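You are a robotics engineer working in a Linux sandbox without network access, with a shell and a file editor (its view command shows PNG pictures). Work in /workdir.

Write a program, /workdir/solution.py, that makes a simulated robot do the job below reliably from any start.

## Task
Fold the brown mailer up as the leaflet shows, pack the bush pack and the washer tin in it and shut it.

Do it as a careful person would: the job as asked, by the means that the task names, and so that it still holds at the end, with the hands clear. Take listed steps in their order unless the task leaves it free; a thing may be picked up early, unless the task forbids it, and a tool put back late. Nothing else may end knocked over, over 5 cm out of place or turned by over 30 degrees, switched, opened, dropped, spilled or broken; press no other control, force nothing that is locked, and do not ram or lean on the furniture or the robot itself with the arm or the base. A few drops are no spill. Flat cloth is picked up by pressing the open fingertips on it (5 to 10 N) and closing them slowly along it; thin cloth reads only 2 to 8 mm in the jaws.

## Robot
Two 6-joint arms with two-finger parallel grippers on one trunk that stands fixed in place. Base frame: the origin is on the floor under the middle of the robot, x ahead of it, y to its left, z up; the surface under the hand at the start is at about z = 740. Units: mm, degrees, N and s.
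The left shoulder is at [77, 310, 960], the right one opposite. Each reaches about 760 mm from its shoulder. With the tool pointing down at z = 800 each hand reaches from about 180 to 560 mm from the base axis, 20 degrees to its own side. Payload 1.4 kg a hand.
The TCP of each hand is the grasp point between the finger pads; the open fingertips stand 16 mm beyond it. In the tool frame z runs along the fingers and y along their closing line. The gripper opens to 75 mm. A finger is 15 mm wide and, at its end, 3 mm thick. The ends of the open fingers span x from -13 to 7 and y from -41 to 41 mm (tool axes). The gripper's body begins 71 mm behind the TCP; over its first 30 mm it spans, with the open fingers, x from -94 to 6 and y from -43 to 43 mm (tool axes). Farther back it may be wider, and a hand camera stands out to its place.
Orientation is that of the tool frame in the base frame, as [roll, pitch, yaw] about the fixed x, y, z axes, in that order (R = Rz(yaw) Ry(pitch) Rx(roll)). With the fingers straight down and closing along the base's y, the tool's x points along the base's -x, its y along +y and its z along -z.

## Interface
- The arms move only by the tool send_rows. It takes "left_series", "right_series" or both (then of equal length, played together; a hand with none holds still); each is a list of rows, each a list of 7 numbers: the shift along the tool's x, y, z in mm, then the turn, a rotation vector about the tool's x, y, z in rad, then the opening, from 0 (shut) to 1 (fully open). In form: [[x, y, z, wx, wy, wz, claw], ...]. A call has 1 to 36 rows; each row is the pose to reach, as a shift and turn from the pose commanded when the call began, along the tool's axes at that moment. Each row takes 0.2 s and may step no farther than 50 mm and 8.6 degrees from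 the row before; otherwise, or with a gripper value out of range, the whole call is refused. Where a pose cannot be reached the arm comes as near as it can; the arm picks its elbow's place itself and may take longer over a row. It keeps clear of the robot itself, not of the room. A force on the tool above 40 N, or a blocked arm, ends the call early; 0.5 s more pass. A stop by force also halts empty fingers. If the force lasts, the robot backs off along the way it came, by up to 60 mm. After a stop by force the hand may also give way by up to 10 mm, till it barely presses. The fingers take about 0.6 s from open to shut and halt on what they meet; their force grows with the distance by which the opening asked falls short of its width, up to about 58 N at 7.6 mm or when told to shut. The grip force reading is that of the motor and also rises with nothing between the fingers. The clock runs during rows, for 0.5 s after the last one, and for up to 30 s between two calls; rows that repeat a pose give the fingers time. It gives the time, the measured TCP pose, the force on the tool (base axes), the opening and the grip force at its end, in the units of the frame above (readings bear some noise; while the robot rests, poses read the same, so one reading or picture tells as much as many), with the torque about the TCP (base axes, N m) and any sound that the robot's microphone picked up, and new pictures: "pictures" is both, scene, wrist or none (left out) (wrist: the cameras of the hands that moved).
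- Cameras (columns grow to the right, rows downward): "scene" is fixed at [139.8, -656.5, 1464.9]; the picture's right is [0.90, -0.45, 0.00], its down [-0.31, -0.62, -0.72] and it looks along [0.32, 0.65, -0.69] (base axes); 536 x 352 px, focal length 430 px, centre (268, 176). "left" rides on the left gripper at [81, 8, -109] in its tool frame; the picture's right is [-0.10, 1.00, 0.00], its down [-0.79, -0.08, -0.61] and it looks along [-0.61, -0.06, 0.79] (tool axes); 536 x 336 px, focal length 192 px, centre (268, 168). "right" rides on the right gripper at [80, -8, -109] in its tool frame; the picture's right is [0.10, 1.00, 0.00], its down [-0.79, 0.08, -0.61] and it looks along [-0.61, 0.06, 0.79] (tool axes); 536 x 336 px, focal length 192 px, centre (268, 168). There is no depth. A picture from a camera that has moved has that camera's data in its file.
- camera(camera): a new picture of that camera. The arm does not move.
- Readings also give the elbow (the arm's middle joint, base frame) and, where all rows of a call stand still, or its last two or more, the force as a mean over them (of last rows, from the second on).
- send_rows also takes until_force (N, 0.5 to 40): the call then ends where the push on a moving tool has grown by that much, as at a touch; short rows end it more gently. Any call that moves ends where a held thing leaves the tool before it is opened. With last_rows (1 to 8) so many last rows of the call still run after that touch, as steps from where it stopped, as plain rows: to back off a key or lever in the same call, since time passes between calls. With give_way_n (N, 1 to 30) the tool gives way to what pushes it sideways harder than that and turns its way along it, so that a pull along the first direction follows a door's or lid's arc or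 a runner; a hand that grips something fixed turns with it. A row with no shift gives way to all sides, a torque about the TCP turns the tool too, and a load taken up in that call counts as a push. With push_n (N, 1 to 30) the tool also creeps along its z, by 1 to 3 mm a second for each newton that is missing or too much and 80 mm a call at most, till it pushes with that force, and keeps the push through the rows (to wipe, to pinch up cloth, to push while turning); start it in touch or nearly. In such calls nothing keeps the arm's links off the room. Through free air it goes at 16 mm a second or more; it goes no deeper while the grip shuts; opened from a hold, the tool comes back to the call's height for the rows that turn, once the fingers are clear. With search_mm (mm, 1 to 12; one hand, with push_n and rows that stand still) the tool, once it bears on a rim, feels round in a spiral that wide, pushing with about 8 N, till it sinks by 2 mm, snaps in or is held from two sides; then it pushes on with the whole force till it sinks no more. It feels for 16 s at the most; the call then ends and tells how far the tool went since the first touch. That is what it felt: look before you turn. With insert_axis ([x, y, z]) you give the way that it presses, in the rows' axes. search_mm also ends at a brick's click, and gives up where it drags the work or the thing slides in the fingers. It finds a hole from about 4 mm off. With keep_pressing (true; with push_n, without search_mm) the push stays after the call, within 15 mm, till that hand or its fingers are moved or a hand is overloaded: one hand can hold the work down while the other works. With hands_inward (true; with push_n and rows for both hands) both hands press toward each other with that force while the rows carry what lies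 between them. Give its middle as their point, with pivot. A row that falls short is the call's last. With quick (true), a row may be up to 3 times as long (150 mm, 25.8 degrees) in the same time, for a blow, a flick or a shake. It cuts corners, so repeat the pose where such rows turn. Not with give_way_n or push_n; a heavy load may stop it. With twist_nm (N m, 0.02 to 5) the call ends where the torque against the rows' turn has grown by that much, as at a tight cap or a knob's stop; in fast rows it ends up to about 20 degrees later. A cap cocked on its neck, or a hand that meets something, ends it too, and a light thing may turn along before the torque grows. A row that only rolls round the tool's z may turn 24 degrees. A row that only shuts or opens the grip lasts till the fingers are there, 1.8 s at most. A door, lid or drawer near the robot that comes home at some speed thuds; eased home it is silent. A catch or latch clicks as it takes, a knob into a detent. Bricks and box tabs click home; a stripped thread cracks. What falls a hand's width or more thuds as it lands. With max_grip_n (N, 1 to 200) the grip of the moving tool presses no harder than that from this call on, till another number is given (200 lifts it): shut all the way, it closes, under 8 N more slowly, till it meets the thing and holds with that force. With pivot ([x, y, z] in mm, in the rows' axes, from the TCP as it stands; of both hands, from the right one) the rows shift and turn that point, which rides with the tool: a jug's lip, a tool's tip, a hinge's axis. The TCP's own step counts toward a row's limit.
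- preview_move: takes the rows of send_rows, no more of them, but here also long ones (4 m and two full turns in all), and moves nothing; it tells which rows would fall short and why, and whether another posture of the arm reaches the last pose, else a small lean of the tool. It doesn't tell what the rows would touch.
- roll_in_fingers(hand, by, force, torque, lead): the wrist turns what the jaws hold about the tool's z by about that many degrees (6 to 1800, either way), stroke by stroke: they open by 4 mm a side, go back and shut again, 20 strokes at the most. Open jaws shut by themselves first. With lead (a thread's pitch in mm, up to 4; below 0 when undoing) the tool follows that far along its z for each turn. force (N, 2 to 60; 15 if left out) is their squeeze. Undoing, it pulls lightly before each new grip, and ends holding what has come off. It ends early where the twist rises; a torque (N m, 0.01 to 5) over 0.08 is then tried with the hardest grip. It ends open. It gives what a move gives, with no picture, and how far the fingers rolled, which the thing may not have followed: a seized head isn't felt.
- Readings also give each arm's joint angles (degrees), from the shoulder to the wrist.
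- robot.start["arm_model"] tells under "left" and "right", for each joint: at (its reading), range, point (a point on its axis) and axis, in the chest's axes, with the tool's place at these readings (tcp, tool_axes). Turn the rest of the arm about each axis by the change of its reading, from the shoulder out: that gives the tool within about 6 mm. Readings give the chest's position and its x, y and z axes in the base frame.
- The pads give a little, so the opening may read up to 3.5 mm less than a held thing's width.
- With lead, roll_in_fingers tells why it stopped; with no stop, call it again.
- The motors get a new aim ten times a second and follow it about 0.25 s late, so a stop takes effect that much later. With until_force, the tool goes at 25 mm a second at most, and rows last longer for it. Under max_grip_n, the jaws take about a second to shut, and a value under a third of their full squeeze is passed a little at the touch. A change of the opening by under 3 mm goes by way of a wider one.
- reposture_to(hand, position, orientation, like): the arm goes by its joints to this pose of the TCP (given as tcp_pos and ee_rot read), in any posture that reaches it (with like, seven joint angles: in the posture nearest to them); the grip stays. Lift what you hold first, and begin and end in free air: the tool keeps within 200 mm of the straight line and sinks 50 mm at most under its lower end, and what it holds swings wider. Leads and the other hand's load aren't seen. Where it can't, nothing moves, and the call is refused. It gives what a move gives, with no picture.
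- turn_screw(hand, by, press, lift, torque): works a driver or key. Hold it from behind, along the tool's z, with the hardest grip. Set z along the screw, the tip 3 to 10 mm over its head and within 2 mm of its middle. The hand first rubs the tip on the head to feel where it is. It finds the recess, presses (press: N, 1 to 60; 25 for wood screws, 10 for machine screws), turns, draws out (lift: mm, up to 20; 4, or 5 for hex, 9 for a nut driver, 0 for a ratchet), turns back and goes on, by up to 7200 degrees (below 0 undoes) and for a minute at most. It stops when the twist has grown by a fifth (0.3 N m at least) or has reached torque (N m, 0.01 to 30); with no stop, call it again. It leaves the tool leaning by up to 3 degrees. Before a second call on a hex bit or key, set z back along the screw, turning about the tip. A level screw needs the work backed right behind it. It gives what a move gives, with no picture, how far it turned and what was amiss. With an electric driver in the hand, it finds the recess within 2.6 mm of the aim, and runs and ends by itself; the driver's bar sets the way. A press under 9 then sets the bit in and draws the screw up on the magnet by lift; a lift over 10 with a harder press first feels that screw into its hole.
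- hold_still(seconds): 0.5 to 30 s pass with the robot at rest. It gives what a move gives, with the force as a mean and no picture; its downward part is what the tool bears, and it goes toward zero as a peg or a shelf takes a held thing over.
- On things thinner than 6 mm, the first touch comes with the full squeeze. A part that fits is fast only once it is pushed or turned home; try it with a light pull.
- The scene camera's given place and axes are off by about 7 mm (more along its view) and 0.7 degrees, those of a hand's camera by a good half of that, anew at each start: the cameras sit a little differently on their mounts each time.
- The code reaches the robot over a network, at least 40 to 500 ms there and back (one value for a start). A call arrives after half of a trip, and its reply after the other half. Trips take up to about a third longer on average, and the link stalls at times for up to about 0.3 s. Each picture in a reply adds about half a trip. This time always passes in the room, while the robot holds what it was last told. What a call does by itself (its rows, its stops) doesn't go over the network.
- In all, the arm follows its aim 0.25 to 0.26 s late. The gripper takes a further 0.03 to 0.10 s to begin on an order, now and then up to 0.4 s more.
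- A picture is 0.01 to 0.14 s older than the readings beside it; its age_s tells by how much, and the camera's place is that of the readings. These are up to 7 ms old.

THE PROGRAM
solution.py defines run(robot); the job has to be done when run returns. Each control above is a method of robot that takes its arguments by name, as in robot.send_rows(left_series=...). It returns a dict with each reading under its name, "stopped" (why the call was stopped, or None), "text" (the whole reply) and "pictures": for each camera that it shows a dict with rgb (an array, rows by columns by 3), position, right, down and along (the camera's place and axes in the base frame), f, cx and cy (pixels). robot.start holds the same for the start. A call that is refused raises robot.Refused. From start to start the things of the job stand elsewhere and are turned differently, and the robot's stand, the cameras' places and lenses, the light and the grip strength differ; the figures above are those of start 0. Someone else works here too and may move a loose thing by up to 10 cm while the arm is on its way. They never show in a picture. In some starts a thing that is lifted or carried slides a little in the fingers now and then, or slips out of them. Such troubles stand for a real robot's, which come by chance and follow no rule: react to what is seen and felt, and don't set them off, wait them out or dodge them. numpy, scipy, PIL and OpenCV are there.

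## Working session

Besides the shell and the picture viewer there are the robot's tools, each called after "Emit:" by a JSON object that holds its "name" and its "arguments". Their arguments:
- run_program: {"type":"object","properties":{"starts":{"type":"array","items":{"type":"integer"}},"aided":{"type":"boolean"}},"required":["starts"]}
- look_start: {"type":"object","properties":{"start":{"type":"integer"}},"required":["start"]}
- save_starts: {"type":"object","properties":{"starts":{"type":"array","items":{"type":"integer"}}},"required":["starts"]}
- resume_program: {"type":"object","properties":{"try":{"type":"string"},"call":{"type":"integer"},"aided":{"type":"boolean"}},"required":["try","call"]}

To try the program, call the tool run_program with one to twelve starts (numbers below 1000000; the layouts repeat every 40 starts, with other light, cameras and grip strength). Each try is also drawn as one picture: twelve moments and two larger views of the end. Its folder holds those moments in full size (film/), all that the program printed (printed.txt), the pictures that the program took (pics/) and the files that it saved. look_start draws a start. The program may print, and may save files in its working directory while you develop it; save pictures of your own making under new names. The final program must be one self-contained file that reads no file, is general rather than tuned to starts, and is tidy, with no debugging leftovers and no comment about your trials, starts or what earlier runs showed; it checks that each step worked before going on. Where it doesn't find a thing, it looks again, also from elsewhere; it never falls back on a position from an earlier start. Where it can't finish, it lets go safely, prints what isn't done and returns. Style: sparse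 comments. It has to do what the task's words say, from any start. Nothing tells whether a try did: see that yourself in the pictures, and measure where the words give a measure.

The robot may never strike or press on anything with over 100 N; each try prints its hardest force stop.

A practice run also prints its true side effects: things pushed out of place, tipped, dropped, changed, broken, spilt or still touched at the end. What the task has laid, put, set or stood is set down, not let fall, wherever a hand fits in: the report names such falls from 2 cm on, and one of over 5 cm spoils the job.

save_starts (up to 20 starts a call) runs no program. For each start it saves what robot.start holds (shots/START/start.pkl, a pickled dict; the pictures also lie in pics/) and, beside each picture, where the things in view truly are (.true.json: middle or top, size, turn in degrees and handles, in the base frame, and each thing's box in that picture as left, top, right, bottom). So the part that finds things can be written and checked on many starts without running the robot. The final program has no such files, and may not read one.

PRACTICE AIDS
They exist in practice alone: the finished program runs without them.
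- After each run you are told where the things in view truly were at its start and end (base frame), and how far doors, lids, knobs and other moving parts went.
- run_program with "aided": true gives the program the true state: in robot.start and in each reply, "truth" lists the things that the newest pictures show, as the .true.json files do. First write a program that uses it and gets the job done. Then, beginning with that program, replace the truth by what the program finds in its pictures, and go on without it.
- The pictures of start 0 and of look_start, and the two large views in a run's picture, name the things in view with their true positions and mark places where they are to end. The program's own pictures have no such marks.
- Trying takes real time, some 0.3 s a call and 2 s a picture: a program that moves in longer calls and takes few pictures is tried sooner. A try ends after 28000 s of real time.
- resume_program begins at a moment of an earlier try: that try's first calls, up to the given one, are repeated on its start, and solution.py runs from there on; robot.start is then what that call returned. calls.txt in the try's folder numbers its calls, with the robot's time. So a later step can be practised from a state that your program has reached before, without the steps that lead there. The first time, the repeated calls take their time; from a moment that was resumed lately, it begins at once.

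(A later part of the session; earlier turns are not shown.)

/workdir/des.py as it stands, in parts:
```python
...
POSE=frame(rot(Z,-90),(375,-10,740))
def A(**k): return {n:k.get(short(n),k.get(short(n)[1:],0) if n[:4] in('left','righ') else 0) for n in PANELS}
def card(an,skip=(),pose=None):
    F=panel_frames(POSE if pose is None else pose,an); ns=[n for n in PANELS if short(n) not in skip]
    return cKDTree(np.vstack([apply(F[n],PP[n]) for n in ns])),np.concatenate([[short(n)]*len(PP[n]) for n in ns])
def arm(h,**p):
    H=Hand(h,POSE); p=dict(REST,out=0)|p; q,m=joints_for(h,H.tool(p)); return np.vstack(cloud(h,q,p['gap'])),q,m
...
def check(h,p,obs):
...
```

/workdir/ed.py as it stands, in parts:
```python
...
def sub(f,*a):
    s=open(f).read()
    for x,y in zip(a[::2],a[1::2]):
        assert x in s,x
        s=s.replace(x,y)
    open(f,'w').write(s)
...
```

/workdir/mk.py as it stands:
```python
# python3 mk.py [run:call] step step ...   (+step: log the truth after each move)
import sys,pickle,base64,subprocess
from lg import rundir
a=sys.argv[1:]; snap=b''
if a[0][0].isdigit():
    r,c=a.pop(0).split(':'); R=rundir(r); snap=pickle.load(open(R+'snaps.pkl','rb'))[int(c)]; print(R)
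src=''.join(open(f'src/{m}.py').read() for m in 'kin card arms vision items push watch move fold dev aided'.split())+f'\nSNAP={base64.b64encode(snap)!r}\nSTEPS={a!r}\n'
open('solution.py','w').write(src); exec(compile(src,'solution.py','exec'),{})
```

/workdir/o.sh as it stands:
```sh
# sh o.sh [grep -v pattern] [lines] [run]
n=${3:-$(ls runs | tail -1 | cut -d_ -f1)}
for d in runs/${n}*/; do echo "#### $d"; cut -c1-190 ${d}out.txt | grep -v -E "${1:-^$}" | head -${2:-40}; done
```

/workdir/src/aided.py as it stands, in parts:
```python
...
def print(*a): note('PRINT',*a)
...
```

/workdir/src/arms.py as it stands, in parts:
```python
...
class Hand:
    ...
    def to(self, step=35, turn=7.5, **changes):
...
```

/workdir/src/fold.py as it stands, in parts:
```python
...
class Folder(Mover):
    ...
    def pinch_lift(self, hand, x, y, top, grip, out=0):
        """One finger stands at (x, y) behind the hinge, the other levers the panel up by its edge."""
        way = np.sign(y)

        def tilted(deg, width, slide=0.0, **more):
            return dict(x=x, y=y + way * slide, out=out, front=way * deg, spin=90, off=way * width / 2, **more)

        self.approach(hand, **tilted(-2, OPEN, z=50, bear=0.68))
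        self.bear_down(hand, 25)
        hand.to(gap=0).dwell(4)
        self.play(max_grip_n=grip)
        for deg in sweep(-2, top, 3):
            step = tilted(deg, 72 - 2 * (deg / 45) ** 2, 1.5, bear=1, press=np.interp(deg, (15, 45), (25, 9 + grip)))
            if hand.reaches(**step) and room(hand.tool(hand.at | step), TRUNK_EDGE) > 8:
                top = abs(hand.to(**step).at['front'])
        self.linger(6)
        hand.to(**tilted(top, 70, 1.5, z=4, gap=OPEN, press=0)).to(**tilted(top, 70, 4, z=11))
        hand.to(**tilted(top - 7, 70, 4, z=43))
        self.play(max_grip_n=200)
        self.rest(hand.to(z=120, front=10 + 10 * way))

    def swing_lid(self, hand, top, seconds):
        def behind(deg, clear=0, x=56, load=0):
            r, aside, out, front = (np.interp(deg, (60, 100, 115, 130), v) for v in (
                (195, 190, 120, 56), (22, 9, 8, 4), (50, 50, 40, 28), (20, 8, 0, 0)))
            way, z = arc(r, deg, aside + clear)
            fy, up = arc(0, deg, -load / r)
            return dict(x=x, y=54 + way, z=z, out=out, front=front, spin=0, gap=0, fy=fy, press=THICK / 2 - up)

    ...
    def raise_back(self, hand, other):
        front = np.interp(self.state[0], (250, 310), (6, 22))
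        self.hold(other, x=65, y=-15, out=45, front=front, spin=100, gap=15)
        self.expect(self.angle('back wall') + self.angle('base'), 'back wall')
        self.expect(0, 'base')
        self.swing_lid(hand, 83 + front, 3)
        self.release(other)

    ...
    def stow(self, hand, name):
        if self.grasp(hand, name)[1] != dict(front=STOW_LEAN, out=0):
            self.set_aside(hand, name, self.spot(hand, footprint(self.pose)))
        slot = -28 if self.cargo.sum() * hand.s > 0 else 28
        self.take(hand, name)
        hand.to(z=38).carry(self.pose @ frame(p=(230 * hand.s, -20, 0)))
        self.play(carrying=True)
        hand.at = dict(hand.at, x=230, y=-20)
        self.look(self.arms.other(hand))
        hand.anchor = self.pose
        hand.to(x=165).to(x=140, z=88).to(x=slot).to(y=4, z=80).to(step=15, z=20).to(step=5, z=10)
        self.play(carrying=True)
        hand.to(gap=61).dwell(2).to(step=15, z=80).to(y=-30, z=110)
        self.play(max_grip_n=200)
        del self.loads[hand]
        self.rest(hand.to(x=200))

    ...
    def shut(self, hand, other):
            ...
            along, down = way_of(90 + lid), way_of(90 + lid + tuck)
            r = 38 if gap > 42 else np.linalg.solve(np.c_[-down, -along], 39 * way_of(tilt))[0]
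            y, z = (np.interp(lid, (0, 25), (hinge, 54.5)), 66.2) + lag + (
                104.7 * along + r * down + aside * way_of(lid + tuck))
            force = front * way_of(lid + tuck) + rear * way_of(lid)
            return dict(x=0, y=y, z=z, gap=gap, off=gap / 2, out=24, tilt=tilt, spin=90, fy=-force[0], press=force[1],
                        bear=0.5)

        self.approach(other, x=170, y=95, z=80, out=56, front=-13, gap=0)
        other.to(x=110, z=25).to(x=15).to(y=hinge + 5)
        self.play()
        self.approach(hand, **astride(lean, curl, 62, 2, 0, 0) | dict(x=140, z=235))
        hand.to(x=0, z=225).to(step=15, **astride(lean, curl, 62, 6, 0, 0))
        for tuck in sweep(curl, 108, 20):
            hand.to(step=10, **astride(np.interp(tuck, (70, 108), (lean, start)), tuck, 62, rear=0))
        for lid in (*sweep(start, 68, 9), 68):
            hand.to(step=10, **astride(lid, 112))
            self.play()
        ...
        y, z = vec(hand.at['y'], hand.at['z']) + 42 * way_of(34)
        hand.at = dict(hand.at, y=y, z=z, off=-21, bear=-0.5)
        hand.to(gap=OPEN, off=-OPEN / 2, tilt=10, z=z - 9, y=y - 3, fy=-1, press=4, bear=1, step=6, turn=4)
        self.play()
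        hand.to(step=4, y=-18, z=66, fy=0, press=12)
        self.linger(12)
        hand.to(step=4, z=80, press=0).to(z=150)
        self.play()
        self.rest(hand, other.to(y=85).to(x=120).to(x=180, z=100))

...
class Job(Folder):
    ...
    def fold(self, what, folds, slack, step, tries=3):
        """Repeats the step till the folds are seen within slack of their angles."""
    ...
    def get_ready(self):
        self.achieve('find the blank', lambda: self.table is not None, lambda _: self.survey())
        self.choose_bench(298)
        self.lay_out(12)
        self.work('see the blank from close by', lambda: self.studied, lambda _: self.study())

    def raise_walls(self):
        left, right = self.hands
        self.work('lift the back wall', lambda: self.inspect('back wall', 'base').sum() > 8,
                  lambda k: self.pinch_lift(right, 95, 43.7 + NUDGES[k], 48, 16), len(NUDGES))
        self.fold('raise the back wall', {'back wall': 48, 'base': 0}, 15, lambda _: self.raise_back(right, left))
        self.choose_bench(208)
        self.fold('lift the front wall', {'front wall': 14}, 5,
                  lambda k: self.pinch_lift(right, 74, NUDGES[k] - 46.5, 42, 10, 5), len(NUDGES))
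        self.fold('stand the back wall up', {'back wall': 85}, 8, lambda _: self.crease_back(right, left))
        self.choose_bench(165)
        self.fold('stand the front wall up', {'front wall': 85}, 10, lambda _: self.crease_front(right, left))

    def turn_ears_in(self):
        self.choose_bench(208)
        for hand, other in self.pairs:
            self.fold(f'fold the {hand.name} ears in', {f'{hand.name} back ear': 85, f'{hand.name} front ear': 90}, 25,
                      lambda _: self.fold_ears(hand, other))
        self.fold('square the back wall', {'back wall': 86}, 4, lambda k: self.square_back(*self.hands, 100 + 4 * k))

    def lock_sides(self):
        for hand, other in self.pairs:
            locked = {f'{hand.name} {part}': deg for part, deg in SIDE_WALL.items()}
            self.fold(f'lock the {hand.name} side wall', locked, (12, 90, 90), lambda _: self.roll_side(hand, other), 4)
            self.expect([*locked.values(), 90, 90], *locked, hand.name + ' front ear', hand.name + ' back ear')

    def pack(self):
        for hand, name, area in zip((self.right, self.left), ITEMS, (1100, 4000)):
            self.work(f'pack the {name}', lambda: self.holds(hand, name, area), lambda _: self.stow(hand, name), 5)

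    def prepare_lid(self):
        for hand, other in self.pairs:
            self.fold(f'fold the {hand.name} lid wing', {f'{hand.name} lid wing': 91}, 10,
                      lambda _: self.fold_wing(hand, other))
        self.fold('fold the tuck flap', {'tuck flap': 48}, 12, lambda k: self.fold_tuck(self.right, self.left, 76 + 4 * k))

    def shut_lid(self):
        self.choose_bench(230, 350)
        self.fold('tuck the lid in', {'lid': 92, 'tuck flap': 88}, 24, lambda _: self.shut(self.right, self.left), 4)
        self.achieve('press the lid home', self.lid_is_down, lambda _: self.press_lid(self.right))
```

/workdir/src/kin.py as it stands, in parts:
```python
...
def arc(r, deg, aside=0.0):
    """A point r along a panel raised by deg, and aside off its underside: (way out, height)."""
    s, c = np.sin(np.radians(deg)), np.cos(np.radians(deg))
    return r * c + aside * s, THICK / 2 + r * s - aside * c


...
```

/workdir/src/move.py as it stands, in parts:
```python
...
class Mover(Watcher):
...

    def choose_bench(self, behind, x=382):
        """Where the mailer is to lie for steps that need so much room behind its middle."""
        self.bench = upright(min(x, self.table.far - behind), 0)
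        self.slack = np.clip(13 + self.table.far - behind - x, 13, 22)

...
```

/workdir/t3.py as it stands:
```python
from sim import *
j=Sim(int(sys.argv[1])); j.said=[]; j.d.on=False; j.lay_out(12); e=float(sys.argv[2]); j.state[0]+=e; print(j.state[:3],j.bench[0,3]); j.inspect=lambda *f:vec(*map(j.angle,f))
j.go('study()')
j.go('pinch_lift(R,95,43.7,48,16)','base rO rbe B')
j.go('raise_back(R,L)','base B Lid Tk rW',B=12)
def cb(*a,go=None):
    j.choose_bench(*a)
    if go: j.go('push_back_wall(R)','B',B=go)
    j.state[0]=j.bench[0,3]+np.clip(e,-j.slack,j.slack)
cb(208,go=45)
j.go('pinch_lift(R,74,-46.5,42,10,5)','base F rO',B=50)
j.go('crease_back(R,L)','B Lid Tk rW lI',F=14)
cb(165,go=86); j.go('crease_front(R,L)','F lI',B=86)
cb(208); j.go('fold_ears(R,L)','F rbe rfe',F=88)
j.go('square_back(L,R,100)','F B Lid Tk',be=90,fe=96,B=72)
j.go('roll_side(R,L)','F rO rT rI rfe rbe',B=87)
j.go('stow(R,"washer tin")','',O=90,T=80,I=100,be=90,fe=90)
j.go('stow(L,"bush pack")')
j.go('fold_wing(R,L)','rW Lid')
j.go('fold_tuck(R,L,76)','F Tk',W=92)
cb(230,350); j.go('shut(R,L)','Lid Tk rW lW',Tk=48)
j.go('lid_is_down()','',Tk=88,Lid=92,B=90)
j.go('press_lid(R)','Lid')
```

```bash
cd /workdir && cat > t.py <<'E'
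import des
from des import *
des.POSE[:2,3]=375,0
def reach(h,p): P=arm(h,**p)[0]; P=P[abs(P[:,1])<260]; return int((P[:,0]-375-(P[:,2]-740)*.51).max())
for df,sp,out in ((0,0,50),(10,0,50),(0,20,50),(10,25,50),(10,40,45),(20,40,45),(15,55,45)):
  o=[]
  for deg in (12,35,60,85):
    r,aside,f=(np.interp(deg,(60,100),v) for v in ((195,190),(22,9),(20+df,8)))
    w,z=arc(r,deg,aside+6); p=dict(x=56,y=54+w,z=z,out=out,front=f,spin=sp,gap=0)
    m,c,q=check('right',p,[card(A(B=deg))]); o.append((reach('right',p),m,c[0][0],c[1][0],c[2][0]))
  print(df,sp,out,o)
des.POSE[:2,3]=340,0
for out,f,sp,x in ((56,-13,0,15),(56,-8,0,15),(56,-5,0,15),(56,-5,0,45),(56,0,0,45),(62,-5,0,30),(50,-8,-20,30),(50,-8,20,30)):
    p=dict(x=x,y=63,z=25,out=out,front=f,spin=sp,gap=0); print(out,f,sp,x,reach('left',p),*check('left',p,[card(A(B=86,F=90,O=90,T=80,I=100,fe=90,be=90,W=90,Tk=48))]))
E
python3 t.py
```

```text
0 0 50 [(281, 13, 3, 1, 22), (222, 19, 1, 1, 35), (134, 28, 2, 1, 44), (49, 35, 4, 4, 46)]
10 0 50 [(258, 24, 4, 1, 8), (199, 28, 1, 1, 23), (111, 36, 1, 1, 43), (40, 37, 3, 3, 45)]
0 20 50 [(276, 14, 1, 3, 28), (216, 19, 2, 2, 45), (129, 28, 3, 2, 44), (44, 34, 4, 4, 46)]
10 25 50 [(248, 24, 0, 1, 11), (189, 28, 1, 1, 35), (101, 35, 1, 1, 44), (32, 37, 2, 3, 46)]
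10 40 45 [(246, 24, 1, 1, 16), (187, 27, 0, 1, 43), (99, 34, 1, 1, 43), (16, 35, 2, 3, 44)]
20 40 45 [(245, 30, 1, 1, 0), (186, 34, 0, 1, 35), (98, 40, 0, 1, 44), (7, 38, 1, 1, 44)]
15 55 45 [(245, 28, 1, 0, 4), (185, 31, 1, 1, 34), (98, 37, 0, 1, 43), (-3, 37, 3, 3, 44)]
56 -13 0 15 163 29 [(1, 'tip+/B'), (5, 'fin-/B'), (13, 'rack+/Lid')] [19. 60. 83. 32. 33. 15.]
56 -8 0 15 140 32 [(1, 'tip+/B'), (3, 'fin-/B'), (6, 'rack+/Lid')] [19. 55. 93. 19. 35. 22.]
56 -5 0 15 125 33 [(1, 'tip+/B'), (2, 'fin-/B'), (2, 'rack+/Lid')] [19. 53. 98. 11. 36. 26.]
56 -5 0 45 131 32 [(1, 'tip+/B'), (2, 'fin-/B'), (15, 'rack+/Lid')] [15. 52. 99. 16. 35. 19.]
56 0 0 45 107 34 [(0, 'tip-/B'), (0, 'fin-/lO'), (15, 'rack+/lW')] [ 15.  49. 107.   3.  37.  26.]
62 -5 0 30 134 27 [(1, 'tip+/B'), (2, 'fin-/B'), (8, 'rack+/Lid')] [ 16.  54. 100.   8.  29.  23.]
50 -8 -20 30 140 34 [(0, 'tip+/B'), (1, 'fin+/B'), (11, 'rack-/lO')] [17. 55. 93. 25. 40. 37.]
50 -8 20 30 126 34 [(1, 'tip-/B'), (1, 'fin-/B'), (1, 'rack-/lW')] [20. 52. 92. 25. 40.  1.]
```

```bash
cd /workdir && cat > t.py <<'E'
from ed import *
sub('src/fold.py','r, aside, out, front = (','r, aside, out, front, spin = (','(20, 8, 0, 0)))','(24, 8, 0, 0), (15, 0, 0, 0)))','front=front, spin=0, gap=0, fy','front=front, spin=spin, gap=0, fy',
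"        self.choose_bench(165)\n","","    def turn_ears_in(self):\n        self.choose_bench(208)\n","    def turn_ears_in(self):\n",'choose_bench(208)','choose_bench(186, 382)','choose_bench(230, 350)','choose_bench(195, 358)','choose_bench(298)','choose_bench(294, 372)',
'x=170, y=95, z=80, out=56, front=-13','x=170, y=82, z=70, out=56, front=-10','.to(x=15).to(y=hinge','.to(x=26).to(y=hinge','other.to(y=85)','other.to(y=80)',
'(230 * hand.s, -20, 0)','(230 * hand.s, -12, 0)','x=230, y=-20','x=230, y=-12','(250, 310), (6, 22)','(250, 315), (4, 22)')
sub('src/move.py','behind, x=382','behind, x','np.clip(13 + self.table.far - behind - x, 13, 22)','np.clip(13 + self.table.far - behind - x, 13, 20)')
sub('t3.py','cb(208,go=45)','cb(186,382)','cb(165,go=86); ','','cb(208); ','','cb(230,350)','cb(195,358)')
sub('sim.py','choose_bench(298)','choose_bench(294,372)')
E
python3 t.py; for a in "1 -12" "1 12" "28 20"; do python3 t3.py $a | cut -c1-200 | grep -v "stow 13\|fold_wing 8\|fold_ear 14\|pinch_front 3\|j5/Lid" > "/tmp/p$a" & done; wait; tail -n 50 /tmp/p1* /tmp/p28*; python3 mk.py 'get_ready()' 'raise_walls()' 'turn_ears_in()' 'lock_sides()' 'pack()' 'prepare_lid()' 'shut_lid()'
```

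```text
==> /tmp/p1 -12 <==
bush 12 27 0; [249.   0. -90.] 261.0
   hold 2 rows 8 l:plate/trunk 8@2
   hold 2 rows 2 l:plate/trunk 8@0
   release 2 rows 22 l:plate/trunk 8@0
   crease_front 12 rows 36 r:plate/trunk 0@17
   shut 18 rows 7 l:j5/leaflet 0@2
   shut 35 rows 13 l:j5/leaflet 0@1

==> /tmp/p1 12 <==
bush 12 27 0; [273.   0. -90.] 261.0
   pinch_lift 15 rows 17 r:motor/trunk 5@16
   pinch_lift 18 rows 5 r:motor/trunk 5@0
   swing_lid 13 rows 34 r:plate/leaflet 8@14
   swing_lid 13 rows 34 r:plate/leaflet 7@10
   fold_ear 11 rows 10 r:j5/leaflet 11@9
   shut 18 rows 7 l:j5/leaflet 0@0
   shut 35 rows 13 l:j5/leaflet 0@0

==> /tmp/p28 20 <==
bush 12 27 -7; [392.   0. -90.] 372.0
   take 3 jump 8 r:[-21,66,31,58,101,21] 3@8
```

```bash
cd /workdir && sed -i 's/choose_bench(195, 358)/choose_bench(226, 358)/' src/fold.py && sed -i 's/TRUNK_EDGE) > 8/TRUNK_EDGE) > 10/' src/fold.py && cat > all.sh <<'E'
python3 mk.py 'get_ready()' 'raise_walls()' 'turn_ears_in()' 'lock_sides()' 'pack()' 'prepare_lid()' 'shut_lid()'
E
sh all.sh
```

```text
(no output)
```

Emit:
{"name": "run_program", "arguments": {"starts": [41,64,47,50], "aided": true}}

```text
start 41: the program ran to its end; ended at 111 s after 100 calls; force stops 0; side effects: none; picture: runs/059_start41/film.png
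truly, at the start (base frame, mm): brown mailer middle [284.0, -111.0, 741.0], turned -134.0 degrees; bush pack middle [222.0, 126.0, 750.0], turned -102.0 degrees; brown mailer inside top [287.0, -114.0, 743.0], turned -134.0 degrees; washer tin middle [271.0, -398.0, 749.0], turned -153.0 degrees; brown mailer left front ear middle [299.0, 27.0, 741.0], turned to -0.0 degrees (shut 90.0, open 0.0); brown mailer front wall middle [222.0, -51.0, 741.0], turned to 0.0 degrees (shut 90.0, open 0.0); brown mailer left outer wall middle [368.0, -24.0, 741.0], turned to -0.0 degrees (shut 90.0, open 0.0); brown mailer left wall top middle [393.0, 2.0, 741.0], turned to 0.0 degrees (shut 90.0, open 0.0); brown mailer left inner wall middle [418.0, 27.0, 741.0], turned to 0.0 degrees (shut 90.0, open 0.0); brown mailer left back ear middle [421.0, -92.0, 741.0], turned to 0.0 degrees (shut 90.0, open 0.0); brown mailer back wall middle [346.0, -171.0, 741.0], turned to -0.0 degrees (shut 90.0, open 0.0); brown mailer right front ear middle [147.0, -130.0, 741.0], turned to -0.0 degrees (shut 90.0, open 0.0); brown mailer right back ear middle [270.0, -248.0, 741.0], turned to 0.0 degrees (shut 90.0, open 0.0); brown mailer right lid wing middle [337.0, -303.0, 741.0], turned to 0.0 degrees (shut 90.0, open 0.0); brown mailer right outer wall middle [200.0, -198.0, 741.0], turned to -0.0 degrees (shut 90.0, open 0.0); brown mailer right wall top middle [175.0, -223.0, 741.0], turned to 0.0 degrees (shut 90.0, open 0.0)
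truly, at the end (base frame, mm): brown mailer middle [284.0, -111.0, 741.0], turned -134.0 degrees; bush pack middle [222.0, 126.0, 750.0], turned -102.0 degrees; brown mailer inside top [287.0, -114.0, 743.0], turned -134.0 degrees; washer tin middle [271.0, -398.0, 749.0], turned -153.0 degrees; test nipple middle [342.0, 380.0, 766.0], turned -90.0 degrees; test nipple middle [390.0, 380.0, 766.0], turned -90.0 degrees; brown mailer right lid wing middle [337.0, -303.0, 741.0], turned to 0.0 degrees (shut 90.0, open 0.0); blanking slide middle [341.0, 465.0, 799.0], turned -90.0 degrees; sealing sleeve middle [273.0, 360.0, 749.0], turned -90.0 degrees; blanking slide middle [389.0, 465.0, 799.0], turned -90.0 degrees; nipple holder middle [390.0, 380.0, 750.0], turned -90.0 degrees; test nipple middle [438.0, 380.0, 766.0], turned -90.0 degrees; brown mailer right back ear middle [270.0, -248.0, 741.0], turned to 0.0 degrees (shut 90.0, open 0.0); brown mailer lid middle [407.0, -230.0, 741.0], turned to -0.0 degrees (shut 90.0, open 0.0); blanking slide middle [437.0, 465.0, 799.0], turned -90.0 degrees; sealing sleeve middle [269.0, 420.0, 749.0], turned -90.0 degrees
truly, parts that move: brown mailer left front ear turns from 90 (shut) to 0 (open) degrees: -0 at the start, -0 to -0 on the way, -0 at the end; brown mailer front wall turns from 90 (shut) to 0 (open) degrees: 0 at the start, 0 to 0 on the way, 0 at the end; brown mailer left outer wall turns from 90 (shut) to 0 (open) degrees: -0 at the start, -0 to -0 on the way, -0 at the end; brown mailer left wall top turns from 90 (shut) to 0 (open) degrees: 0 at the start, 0 to 0 on the way, 0 at the end; brown mailer left inner wall turns from 90 (shut) to 0 (open) degrees: 0 at the start, 0 to 0 on the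 way, 0 at the end; brown mailer left back ear turns from 90 (shut) to 0 (open) degrees: 0 at the start, 0 to 0 on the way, 0 at the end; brown mailer back wall turns from 90 (shut) to 0 (open) degrees: -0 at the start, -0 to -0 on the way, -0 at the end; brown mailer right front ear turns from 90 (shut) to 0 (open) degrees: -0 at the start, -0 to -0 on the way, -0 at the end

start 64: the program ran to its end; ended at 732 s after 727 calls; force stops 0; side effects: mailer left inner is still touched; picture: runs/059_start64/film.png
truly, at the start (base frame, mm): brown mailer middle [522.0, 10.0, 741.0], turned 129.0 degrees; bush pack middle [535.0, 319.0, 750.0], turned 118.0 degrees; brown mailer inside top [519.0, 7.0, 743.0], turned 129.0 degrees; washer tin middle [624.0, -246.0, 749.0], turned 139.0 degrees; brown mailer right back ear middle [387.0, 41.0, 741.0], turned to 0.0 degrees (shut 90.0, open 0.0); brown mailer right inner wall middle [402.0, 160.0, 741.0], turned to 0.0 degrees (shut 90.0, open 0.0); brown mailer right wall top middle [424.0, 132.0, 741.0], turned to 0.0 degrees (shut 90.0, open 0.0); brown mailer right lid wing middle [325.0, -19.0, 741.0], turned to 0.0 degrees (shut 90.0, open 0.0); brown mailer right outer wall middle [446.0, 104.0, 741.0], turned to -0.0 degrees (shut 90.0, open 0.0); brown mailer back wall middle [454.0, -45.0, 741.0], turned to -0.0 degrees (shut 90.0, open 0.0); brown mailer right front ear middle [520.0, 148.0, 741.0], turned to -0.0 degrees (shut 90.0, open 0.0); brown mailer lid middle [388.0, -97.0, 741.0], turned to -0.0 degrees (shut 90.0, open 0.0); brown mailer tuck flap middle [324.0, -148.0, 741.0], turned to -0.0 degrees (shut 90.0, open 0.0); brown mailer front wall middle [589.0, 63.0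, 741.0], turned to 0.0 degrees (shut 90.0, open 0.0); brown mailer left lid wing middle [451.0, -176.0, 741.0], turned to 0.0 degrees (shut 90.0, open 0.0); brown mailer left back ear middle [523.0, -129.0, 741.0], turned to 0.0 degrees (shut 90.0, open 0.0)
truly, at the end (base frame, mm): brown mailer middle [166.0, 56.0, 182.0], turned 61.0 degrees; bush pack middle [535.0, 319.0, 750.0], turned 118.0 degrees; brown mailer inside top [166.0, 52.0, 180.0], turned 61.0 degrees; washer tin middle [624.0, -246.0, 749.0], turned 139.0 degrees; sealing sleeve middle [473.0, 560.0, 749.0], turned -90.0 degrees; test nipple middle [542.0, 580.0, 766.0], turned -90.0 degrees; sealing sleeve middle [469.0, 620.0, 749.0], turned -90.0 degrees; test nipple middle [590.0, 580.0, 766.0], turned -90.0 degrees; nipple holder middle [590.0, 580.0, 750.0], turned -90.0 degrees
truly, parts that move: brown mailer right back ear turns from 90 (shut) to 0 (open) degrees: 0 at the start, 0 to 0 on the way, 0 at the end; brown mailer right inner wall turns from 90 (shut) to 0 (open) degrees: 0 at the start, 0 to 0 on the way, 0 at the end; brown mailer right wall top turns from 90 (shut) to 0 (open) degrees: 0 at the start, 0 to 0 on the way, -0 at the end; brown mailer right lid wing turns from 90 (shut) to 0 (open) degrees: 0 at the start, 0 to 0 on the way, 0 at the end; brown mailer right outer wall turns from 90 (shut) to 0 (open) degrees: -0 at the start, -1 to -0 on the way, -1 at the end; brown mailer back wall turns from 90 (shut) to 0 (open) degrees: -0 at the start, -0.7 to -0 on the way, -0.7 at the end; brown mailer right front ear turns from 90 (shut) to 0 (open) degrees: -0 at the start, -0 to 0.5 on the way, 0.5 at the end; brown mailer lid turns from 90 (shut) to 0 (open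) degrees: -0 at the start, -0 to -0 on the way, -0 at the end

start 47: the program ran to its end; ended at 250 s after 169 calls; force stops 0; side effects: none; picture: runs/059_start47/film.png
truly, at the start (base frame, mm): brown mailer middle [438.0, -77.0, 741.0], turned -79.0 degrees; bush pack middle [518.0, 252.0, 750.0], turned -142.0 degrees; brown mailer inside top [442.0, -76.0, 743.0], turned -79.0 degrees; washer tin middle [665.0, -247.0, 749.0], turned -48.0 degrees; sealing sleeve middle [423.0, 460.0, 749.0], turned -90.0 degrees; sealing sleeve middle [419.0, 520.0, 749.0], turned -90.0 degrees; sealing sleeve middle [423.0, 580.0, 749.0], turned -90.0 degrees; test nipple middle [492.0, 480.0, 766.0], turned -90.0 degrees; blanking slide middle [491.0, 565.0, 799.0], turned -90.0 degrees; test nipple middle [540.0, 480.0, 766.0], turned -90.0 degrees; blanking slide middle [539.0, 565.0, 799.0], turned -90.0 degrees; nipple holder middle [540.0, 480.0, 750.0], turned -90.0 degrees; slide holder middle [540.0, 565.0, 755.0], turned -90.0 degrees; test nipple middle [588.0, 480.0, 766.0], turned -90.0 degrees; blanking slide middle [587.0, 565.0, 799.0], turned -90.0 degrees; brown mailer right inner wall middle [475.0, -265.0, 741.0], turned to 0.0 degrees (shut 90.0, open 0.0)
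truly, at the end (base frame, mm): brown mailer middle [368.0, 4.0, 760.0], turned -92.0 degrees; bush pack middle [518.0, 252.0, 750.0], turned -142.0 degrees; brown mailer inside top [372.0, 4.0, 760.0], turned -92.0 degrees; washer tin middle [665.0, -247.0, 749.0], turned -48.0 degrees; brown mailer left inner wall middle [374.0, 196.0, 760.0], turned to 0.1 degrees (shut 90.0, open 0.0); brown mailer right inner wall middle [362.0, -188.0, 760.0], turned to -0.0 degrees (shut 90.0, open 0.0); brown mailer left wall top middle [373.0, 161.0, 760.0], turned to -0.1 degrees (shut 90.0, open 0.0); brown mailer right wall top middle [363.0, -153.0, 760.0], turned to 0.2 degrees (shut 90.0, open 0.0); brown mailer left front ear middle [292.0, 115.0, 789.0], turned to 0.0 degrees (shut 90.0, open 0.0); brown mailer right front ear middle [285.0, -102.0, 790.0], turned to 1.2 degrees (shut 90.0, open 0.0); brown mailer left outer wall middle [372.0, 125.0, 760.0], turned to 0.0 degrees (shut 90.0, open 0.0); sealing sleeve middle [423.0, 460.0, 749.0], turned -90.0 degrees; brown mailer right outer wall middle [364.0, -117.0, 760.0], turned to 0.0 degrees (shut 90.0, open 0.0); test nipple middle [492.0, 480.0, 766.0], turned -90.0 degrees; sealing sleeve middle [419.0, 520.0, 749.0], turned -90.0 degrees; brown mailer left back ear middle [453.0, 110.0, 742.0], turned to 0.0 degrees (shut 90.0, open 0.0)
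truly, parts that move: brown mailer right inner wall turns from 90 (shut) to 0 (open) degrees: 0 at the start, 0 to 0 on the way, -0 at the end; brown mailer right front ear turns from 90 (shut) to 0 (open) degrees: -0 at the start, -0 to 1.3 on the way, 1.2 at the end; brown mailer right wall top turns from 90 (shut) to 0 (open) degrees: 0 at the start, 0 to 0.2 on the way, 0.2 at the end; brown mailer right outer wall turns from 90 (shut) to 0 (open) degrees: -0 at the start, -0 to 1.1 on the way, 0 at the end; brown mailer front wall turns from 90 (shut) to 0 (open) degrees: 0 at the start, 0 to 0.3 on the way, 0.3 at the end; brown mailer right back ear turns from 90 (shut) to 0 (open) degrees: 0 at the start, 0 to 2.4 on the way, 1.3 at the end; brown mailer left inner wall turns from 90 (shut) to 0 (open) degrees: 0 at the start, 0 to 0.1 on the way, 0.1 at the end; brown mailer left wall top turns from 90 (shut) to 0 (open) degrees: 0 at the start, -0.1 to 0 on the way, -0.1 at the end

start 50: the program ran to its end; ended at 348 s after 237 calls; force stops 0; side effects: none; picture: runs/059_start50/film.png
truly, at the start (base frame, mm): brown mailer middle [490.0, -133.0, 741.0], turned 135.0 degrees; bush pack middle [318.0, 158.0, 750.0], turned 127.0 degrees; brown mailer inside top [487.0, -135.0, 743.0], turned 135.0 degrees; washer tin middle [517.0, -446.0, 749.0], turned -19.0 degrees; brown mailer right inner wall middle [353.0, 3.0, 741.0], turned to 0.0 degrees (shut 90.0, open 0.0); brown mailer right wall top middle [378.0, -22.0, 741.0], turned to 0.0 degrees (shut 90.0, open 0.0); brown mailer right outer wall middle [404.0, -47.0, 741.0], turned to -0.0 degrees (shut 90.0, open 0.0); brown mailer right back ear middle [352.0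, -117.0, 741.0], turned to 0.0 degrees (shut 90.0, open 0.0); brown mailer right front ear middle [472.0, 4.0, 741.0], turned to -0.0 degrees (shut 90.0, open 0.0); brown mailer right lid wing middle [297.0, -183.0, 741.0], turned to 0.0 degrees (shut 90.0, open 0.0); brown mailer back wall middle [429.0, -194.0, 741.0], turned to -0.0 degrees (shut 90.0, open 0.0); brown mailer tuck flap middle [312.0, -312.0, 741.0], turned to -0.0 degrees (shut 90.0, open 0.0); brown mailer front wall middle [550.0, -71.0, 741.0], turned to 0.0 degrees (shut 90.0, open 0.0); brown mailer lid middle [369.0, -254.0, 741.0], turned to -0.0 degrees (shut 90.0, open 0.0); brown mailer left lid wing middle [441.0, -325.0, 741.0], turned to 0.0 degrees (shut 90.0, open 0.0); brown mailer left back ear middle [507.0, -270.0, 741.0], turned to 0.0 degrees (shut 90.0, open 0.0)
truly, at the end (base frame, mm): brown mailer middle [380.0, 15.0, 750.0], turned -88.0 degrees; bush pack middle [577.0, 319.0, 750.0], turned -179.0 degrees; brown mailer inside top [384.0, 15.0, 751.0], turned -88.0 degrees; washer tin middle [517.0, -446.0, 749.0], turned -19.0 degrees; sealing sleeve middle [373.0, 410.0, 749.0], turned -90.0 degrees; brown mailer left inner wall middle [373.0, 207.0, 750.0], turned to 0.0 degrees (shut 90.0, open 0.0); brown mailer right inner wall middle [387.0, -177.0, 750.0], turned to 0.0 degrees (shut 90.0, open 0.0); test nipple middle [442.0, 430.0, 766.0], turned -90.0 degrees; brown mailer left wall top middle [374.0, 172.0, 750.0], turned to 0.0 degrees (shut 90.0, open 0.0); sealing sleeve middle [369.0, 470.0, 749.0], turned -90.0 degrees; brown mailer right wall top middle [385.0, -142.0, 750.0], turned to 0.1 degrees (shut 90.0, open 0.0); test nipple middle [490.0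, 430.0, 766.0], turned -90.0 degrees; blanking slide middle [441.0, 515.0, 799.0], turned -90.0 degrees; brown mailer left outer wall middle [376.0, 136.0, 750.0], turned to -0.0 degrees (shut 90.0, open 0.0); brown mailer left front ear middle [292.0, 121.0, 763.0], turned to 0.0 degrees (shut 90.0, open 0.0); brown mailer right front ear middle [300.0, -96.0, 763.0], turned to 0.5 degrees (shut 90.0, open 0.0)
truly, parts that move: brown mailer right inner wall turns from 90 (shut) to 0 (open) degrees: 0 at the start, 0 to 0 on the way, 0 at the end; brown mailer right wall top turns from 90 (shut) to 0 (open) degrees: 0 at the start, 0 to 0.1 on the way, 0.1 at the end; brown mailer right outer wall turns from 90 (shut) to 0 (open) degrees: -0 at the start, -0 to 0.3 on the way, 0 at the end; brown mailer right back ear turns from 90 (shut) to 0 (open) degrees: 0 at the start, 0 to 1.4 on the way, 1.3 at the end; brown mailer right front ear turns from 90 (shut) to 0 (open) degrees: -0 at the start, -0 to 0.5 on the way, 0.5 at the end; brown mailer right lid wing turns from 90 (shut) to 0 (open) degrees: 0 at the start, 0 to 0.2 on the way, 0.2 at the end; brown mailer back wall turns from 90 (shut) to 0 (open) degrees: -0 at the start, -0 to 9.4 on the way, 9.4 at the end; brown mailer tuck flap turns from 90 (shut) to 0 (open) degrees: -0 at the start, -0 to 0.1 on the way, 0.1 at the end
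```

```bash
cd /workdir && sh o.sh 'look 0.[89]\|^--|look 0.[89]|look 1' 60
```

```text
#### runs/059_start41/
== get_ready() @ 0 t 0
-- find the blank
33 calib 0.95  | err [280,-108,-134]
37 bush pack [220,126,260] [222,126,750,-102,0]
40 bush pack [220,126,260] [222,126,750,-102,0]
  ! 41 left hand out of reach, approached as far as the arm can: row 5 (row 5: the arm would meet the robot's body; short by 6.0 mm and 0
PRINT While trying to move the bush pack out of the way: the bush pack is not in the jaws
47 bush pack [216,128,258] [222,126,750,-102,0]
51 bush pack [220,128,260] [222,126,750,-102,0]
54 bush pack [220,126,260] [222,126,750,-102,0]
  ! 55 left hand out of reach, approached as far as the arm can: row 5 (row 5: the arm would meet the robot's body; short by 5.0 mm and 0
PRINT While trying to move the bush pack out of the way: the bush pack is not in the jaws
61 bush pack [216,128,258] [222,126,750,-102,0]
65 bush pack [218,126,258] [222,126,750,-102,0]
68 bush pack [220,126,258] [222,126,750,-102,0]
  ! 69 left hand out of reach, approached as far as the arm can: row 5 (row 5: the arm would meet the robot's body; short by 10.0 mm and 
PRINT While trying to move the bush pack out of the way: the bush pack is not in the jaws
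  ! 71 left hand out of reach, approached as far as the arm can: row 8 (row 8: joint 4 at its end (1 is at the shoulder); short by 12.0 m
75 bush pack [216,128,258] [222,126,750,-102,0]
79 bush pack [220,128,260] [222,126,750,-102,0]
82 bush pack [220,126,260] [222,126,750,-102,0]
  ! 83 left hand out of reach, approached as far as the arm can: row 5 (row 5: the arm would meet the robot's body; short by 7.0 mm and 0
PRINT While trying to move the bush pack out of the way: the bush pack is not in the jaws
89 bush pack [216,128,258] [222,126,750,-102,0]
93 bush pack [220,128,260] [222,126,750,-102,0]
96 bush pack [220,126,258] [222,126,750,-102,0]
  ! 97 left hand out of reach, approached as far as the arm can: row 4 (row 4: the arm would meet the robot's body; short by 3.0 mm and 0
PRINT While trying to move the bush pack out of the way: the bush pack is not in the jaws
  ! 99 left hand out of reach, approached as far as the arm can: row 8 (row 8: joint 4 at its end (1 is at the shoulder); short by 24.0 m
FAILED Unfinished('could not move the bush pack out of the way')
#### runs/059_start47/
== get_ready() @ 0 t 0
-- find the blank
33 calib 0.99  | err [438,-77,-79]
-- see the blank from close by
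150 calib 0.93  | err [373,6,-91]
== raise_walls() @ 151 t 210
-- lift the back wall
Traceback (most recent call last):
  File "solution.py", line 1583, in run
    j.peeking=step[0]=='+'; note('==',step,'@',r.n,'t',round(j.arms.reply['time_s'])); eval('j.'+step.lstrip('+'),dict(globals(),j=j,L=j.left,R=j.right))
                                                                                       ~~~~^^^^^^^^^^^^^^^^^^^^^^^^^^^^^^^^^^^^^^^^^^^^^^^^^^^^^^^^^^^^^^
  File "<string>", line 1, in <module>
  File "solution.py", line 1457, in raise_walls
    self.work('lift the back wall', lambda: self.inspect('back wall', 'base').sum() > 8,
    ~~~~~~~~~^^^^^^^^^^^^^^^^^^^^^^^^^^^^^^^^^^^^^^^^^^^^^^^^^^^^^^^^^^^^^^^^^^^^^^^^^^^
  File "solution.py", line 1431, in work
    self.achieve(what, done, attempt, tries)
    ~~~~~~~~~~~~^^^^^^^^^^^^^^^^^^^^^^^^^^^^
  File "solution.py", line 1561, in achieve
    return super().achieve(what,*a)
           ~~~~~~~~~~~~~~~^^^^^^^^^
  File "solution.py", line 926, in achieve
    if done():
       ~~~~^^
  File "solution.py", line 1457, in <lambda>
    self.work('lift the back wall', lambda: self.inspect('back wall', 'base').sum() > 8,
                                            ~~~~~~~~~~~~^^^^^^^^^^^^^^^^^^^^^
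  File "solution.py", line 893, in inspect
    self.look(*self.hands, changed=folds)
    ~~~~~~~~~^^^^^^^^^^^^^^^^^^^^^^^^^^^^
  File "solution.py", line 1552, in look
    finally: s.report('look %.2f'%SHARE[-1]); s.arms.robot.log[-1]['look']=dict(before=before,after=s.state.copy(),k=k,hands=[h.name for h in hands],cal={h.name:(h.trim,h.mount,h.table_tint)
             ~~~~~~~~^^^^^^^^^^^^^^^^^^^^^^^
  File "solution.py", line 1548, in report
    note(s.arms.robot.n,tag,brief(pose,an),'| err',d,*['%s=%.0f'%(short(n),s.angle(n)) for n in FOLDS if abs(s.angle(n)-s.known.get(n,0))>4])
                                                                  ~~~~~^^^
  File "solution.py", line 1501, in short
    def short(n): return {'front wall':'F','back wall':'B','lid':'Lid','tuck flap':'Tk'}.get(n) or n[0]+{'outer wall':'O','wall top':'T','inner wall':'I','front ear':'fe','back ear':'be','li
                                                                                                                                                                                              
IndexError: list index out of range

#### runs/059_start50/
== get_ready() @ 0 t 0
-- find the blank
33 calib 0.99  | err [476,-145,-226]
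37 bush pack [308,150,126] [318,158,750,127,0]
40 bush pack [310,150,126] [318,158,750,127,0]
45 bush pack [500,292,182] [502,307,750,-179,0]
-- see the blank from close by
218 calib 0.96  | err [372,4,-91]
== raise_walls() @ 219 t 310
-- lift the back wall
Traceback (most recent call last):
  File "solution.py", line 1583, in run
    j.peeking=step[0]=='+'; note('==',step,'@',r.n,'t',round(j.arms.reply['time_s'])); eval('j.'+step.lstrip('+'),dict(globals(),j=j,L=j.left,R=j.right))
                                                                                       ~~~~^^^^^^^^^^^^^^^^^^^^^^^^^^^^^^^^^^^^^^^^^^^^^^^^^^^^^^^^^^^^^^
  File "<string>", line 1, in <module>
  File "solution.py", line 1457, in raise_walls
    self.work('lift the back wall', lambda: self.inspect('back wall', 'base').sum() > 8,
    ~~~~~~~~~^^^^^^^^^^^^^^^^^^^^^^^^^^^^^^^^^^^^^^^^^^^^^^^^^^^^^^^^^^^^^^^^^^^^^^^^^^^
  File "solution.py", line 1431, in work
    self.achieve(what, done, attempt, tries)
    ~~~~~~~~~~~~^^^^^^^^^^^^^^^^^^^^^^^^^^^^
  File "solution.py", line 1561, in achieve
    return super().achieve(what,*a)
           ~~~~~~~~~~~~~~~^^^^^^^^^
  File "solution.py", line 926, in achieve
    if done():
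       ~~~~^^
  File "solution.py", line 1457, in <lambda>
    self.work('lift the back wall', lambda: self.inspect('back wall', 'base').sum() > 8,
                                            ~~~~~~~~~~~~^^^^^^^^^^^^^^^^^^^^^
  File "solution.py", line 893, in inspect
    self.look(*self.hands, changed=folds)
    ~~~~~~~~~^^^^^^^^^^^^^^^^^^^^^^^^^^^^
  File "solution.py", line 1552, in look
    finally: s.report('look %.2f'%SHARE[-1]); s.arms.robot.log[-1]['look']=dict(before=before,after=s.state.copy(),k=k,hands=[h.name for h in hands],cal={h.name:(h.trim,h.mount,h.table_tint)
             ~~~~~~~~^^^^^^^^^^^^^^^^^^^^^^^
  File "solution.py", line 1548, in report
    note(s.arms.robot.n,tag,brief(pose,an),'| err',d,*['%s=%.0f'%(short(n),s.angle(n)) for n in FOLDS if abs(s.angle(n)-s.known.get(n,0))>4])
                                                                  ~~~~~^^^
  File "solution.py", line 1501, in short
    def short(n): return {'front wall':'F','back wall':'B','lid':'Lid','tuck flap':'Tk'}.get(n) or n[0]+{'outer wall':'O','wall top':'T','inner wall':'I','front ear':'fe','back ear':'be','li
                                                                                                                                                                                              
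IndexError: list index out of range

#### runs/059_start64/
== get_ready() @ 0 t 0
-- find the blank
33 calib 0.99  | err [520,5,-232]
  ! 47 heard: thud
50 look 0.00 (167.1 60.9 -555.3 y37.4 t120)  | err [364,549,91]
81 look 0.00  | err [518,6,-232]
PRINT While trying to bring the blank in front of the robot: the mailer is not clearly seen
84 look 0.01 (167.1 60.9 -555.3 y37.4 t120)  | err [364,549,91]
115 look 0.00  | err [518,6,-232]
PRINT While trying to bring the blank in front of the robot: the mailer is not clearly seen
118 look 0.00 (167.1 60.9 -555.3 y37.4 t120)  | err [364,549,91]
149 look 0.00  | err [518,6,-232]
PRINT While trying to bring the blank in front of the robot: the mailer is not clearly seen
152 look 0.01 (167.1 59.9 -555.3 y37.4 t120)  | err [364,549,91]
183 look 0.00  | err [518,6,-232]
PRINT While trying to bring the blank in front of the robot: the mailer is not clearly seen
186 look 0.01 (167.1 59.9 -555.3 y37.4 t120)  | err [364,549,91]
217 look 0.00  | err [518,6,-232]
PRINT While trying to bring the blank in front of the robot: the mailer is not clearly seen
220 look 0.01 (167.1 59.9 -555.3 y37.4 t120)  | err [364,549,91]
251 look 0.00  | err [518,6,-232]
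PRINT While trying to bring the blank in front of the robot: the mailer is not clearly seen
254 look 0.01 (167.1 59.9 -556.3 y36.9 t120)  | err [374,543,91]
285 look 0.00  | err [518,6,-232]
PRINT While trying to bring the blank in front of the robot: the mailer is not clearly seen
288 look 0.01 (166.1 59.9 -556.3 y36.9 t120)  | err [375,543,91]
319 look 0.00  | err [518,6,-232]
PRINT While trying to bring the blank in front of the robot: the mailer is not clearly seen
322 look 0.01 (166.1 58.9 -556.3 y36.9 t120)  | err [375,543,91]
353 look 0.00  | err [518,6,-232]
PRINT While trying to bring the blank in front of the robot: the mailer is not clearly seen
356 look 0.01 (166.1 58.9 -556.3 y36.9 t120)  | err [375,543,91]
387 look 0.00  | err [518,6,-232]
PRINT While trying to bring the blank in front of the robot: the mailer is not clearly seen
390 look 0.01 (166.1 58.9 -556.3 y36.9 t120)  | err [375,543,91]
421 look 0.00  | err [518,6,-232]
PRINT While trying to bring the blank in front of the robot: the mailer is not clearly seen
424 look 0.01 (166.1 58.9 -556.3 y36.9 t120)  | err [375,543,91]
455 look 0.00  | err [518,6,-232]
PRINT While trying to bring the blank in front of the robot: the mailer is not clearly seen
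458 look 0.01 (166.1 57.9 -556.3 y36.9 t120)  | err [376,542,91]
489 look 0.00  | err [518,6,-232]
PRINT While trying to bring the blank in front of the robot: the mailer is not clearly seen
492 look 0.00 (166.1 57.9 -556.3 y36.9 t120)  | err [376,542,91]
523 look 0.00  | err [518,6,-232]
PRINT While trying to bring the blank in front of the robot: the mailer is not clearly seen
526 look 0.01 (166.1 57.9 -556.3 y36.6 t121)  | err [376,541,91]
557 look 0.00  | err [518,6,-232]
PRINT While trying to bring the blank in front of the robot: the mailer is not clearly seen
560 look 0.01 (166.1 57.9 -556.3 y36.6 t121)  | err [376,541,91]
591 look 0.00  | err [518,6,-232]
PRINT While trying to bring the blank in front of the robot: the mailer is not clearly seen
594 look 0.01 (165.1 57.9 -556.3 y36.6 t121)  | err [377,542,91]
625 look 0.00  | err [518,6,-232]
PRINT While trying to bring the blank in front of the robot: the mailer is not clearly seen
628 look 0.01 (165.1 56.9 -556.3 y36.6 t121)  | err [377,541,91]
659 look 0.00  | err [518,6,-232]
PRINT While trying to bring the blank in front of the robot: the mailer is not clearly seen
662 look 0.00 (165.1 56.9 -557.3 y36.6 t121)  | err [377,542,91]
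693 look 0.00  | err [518,6,-232]
```

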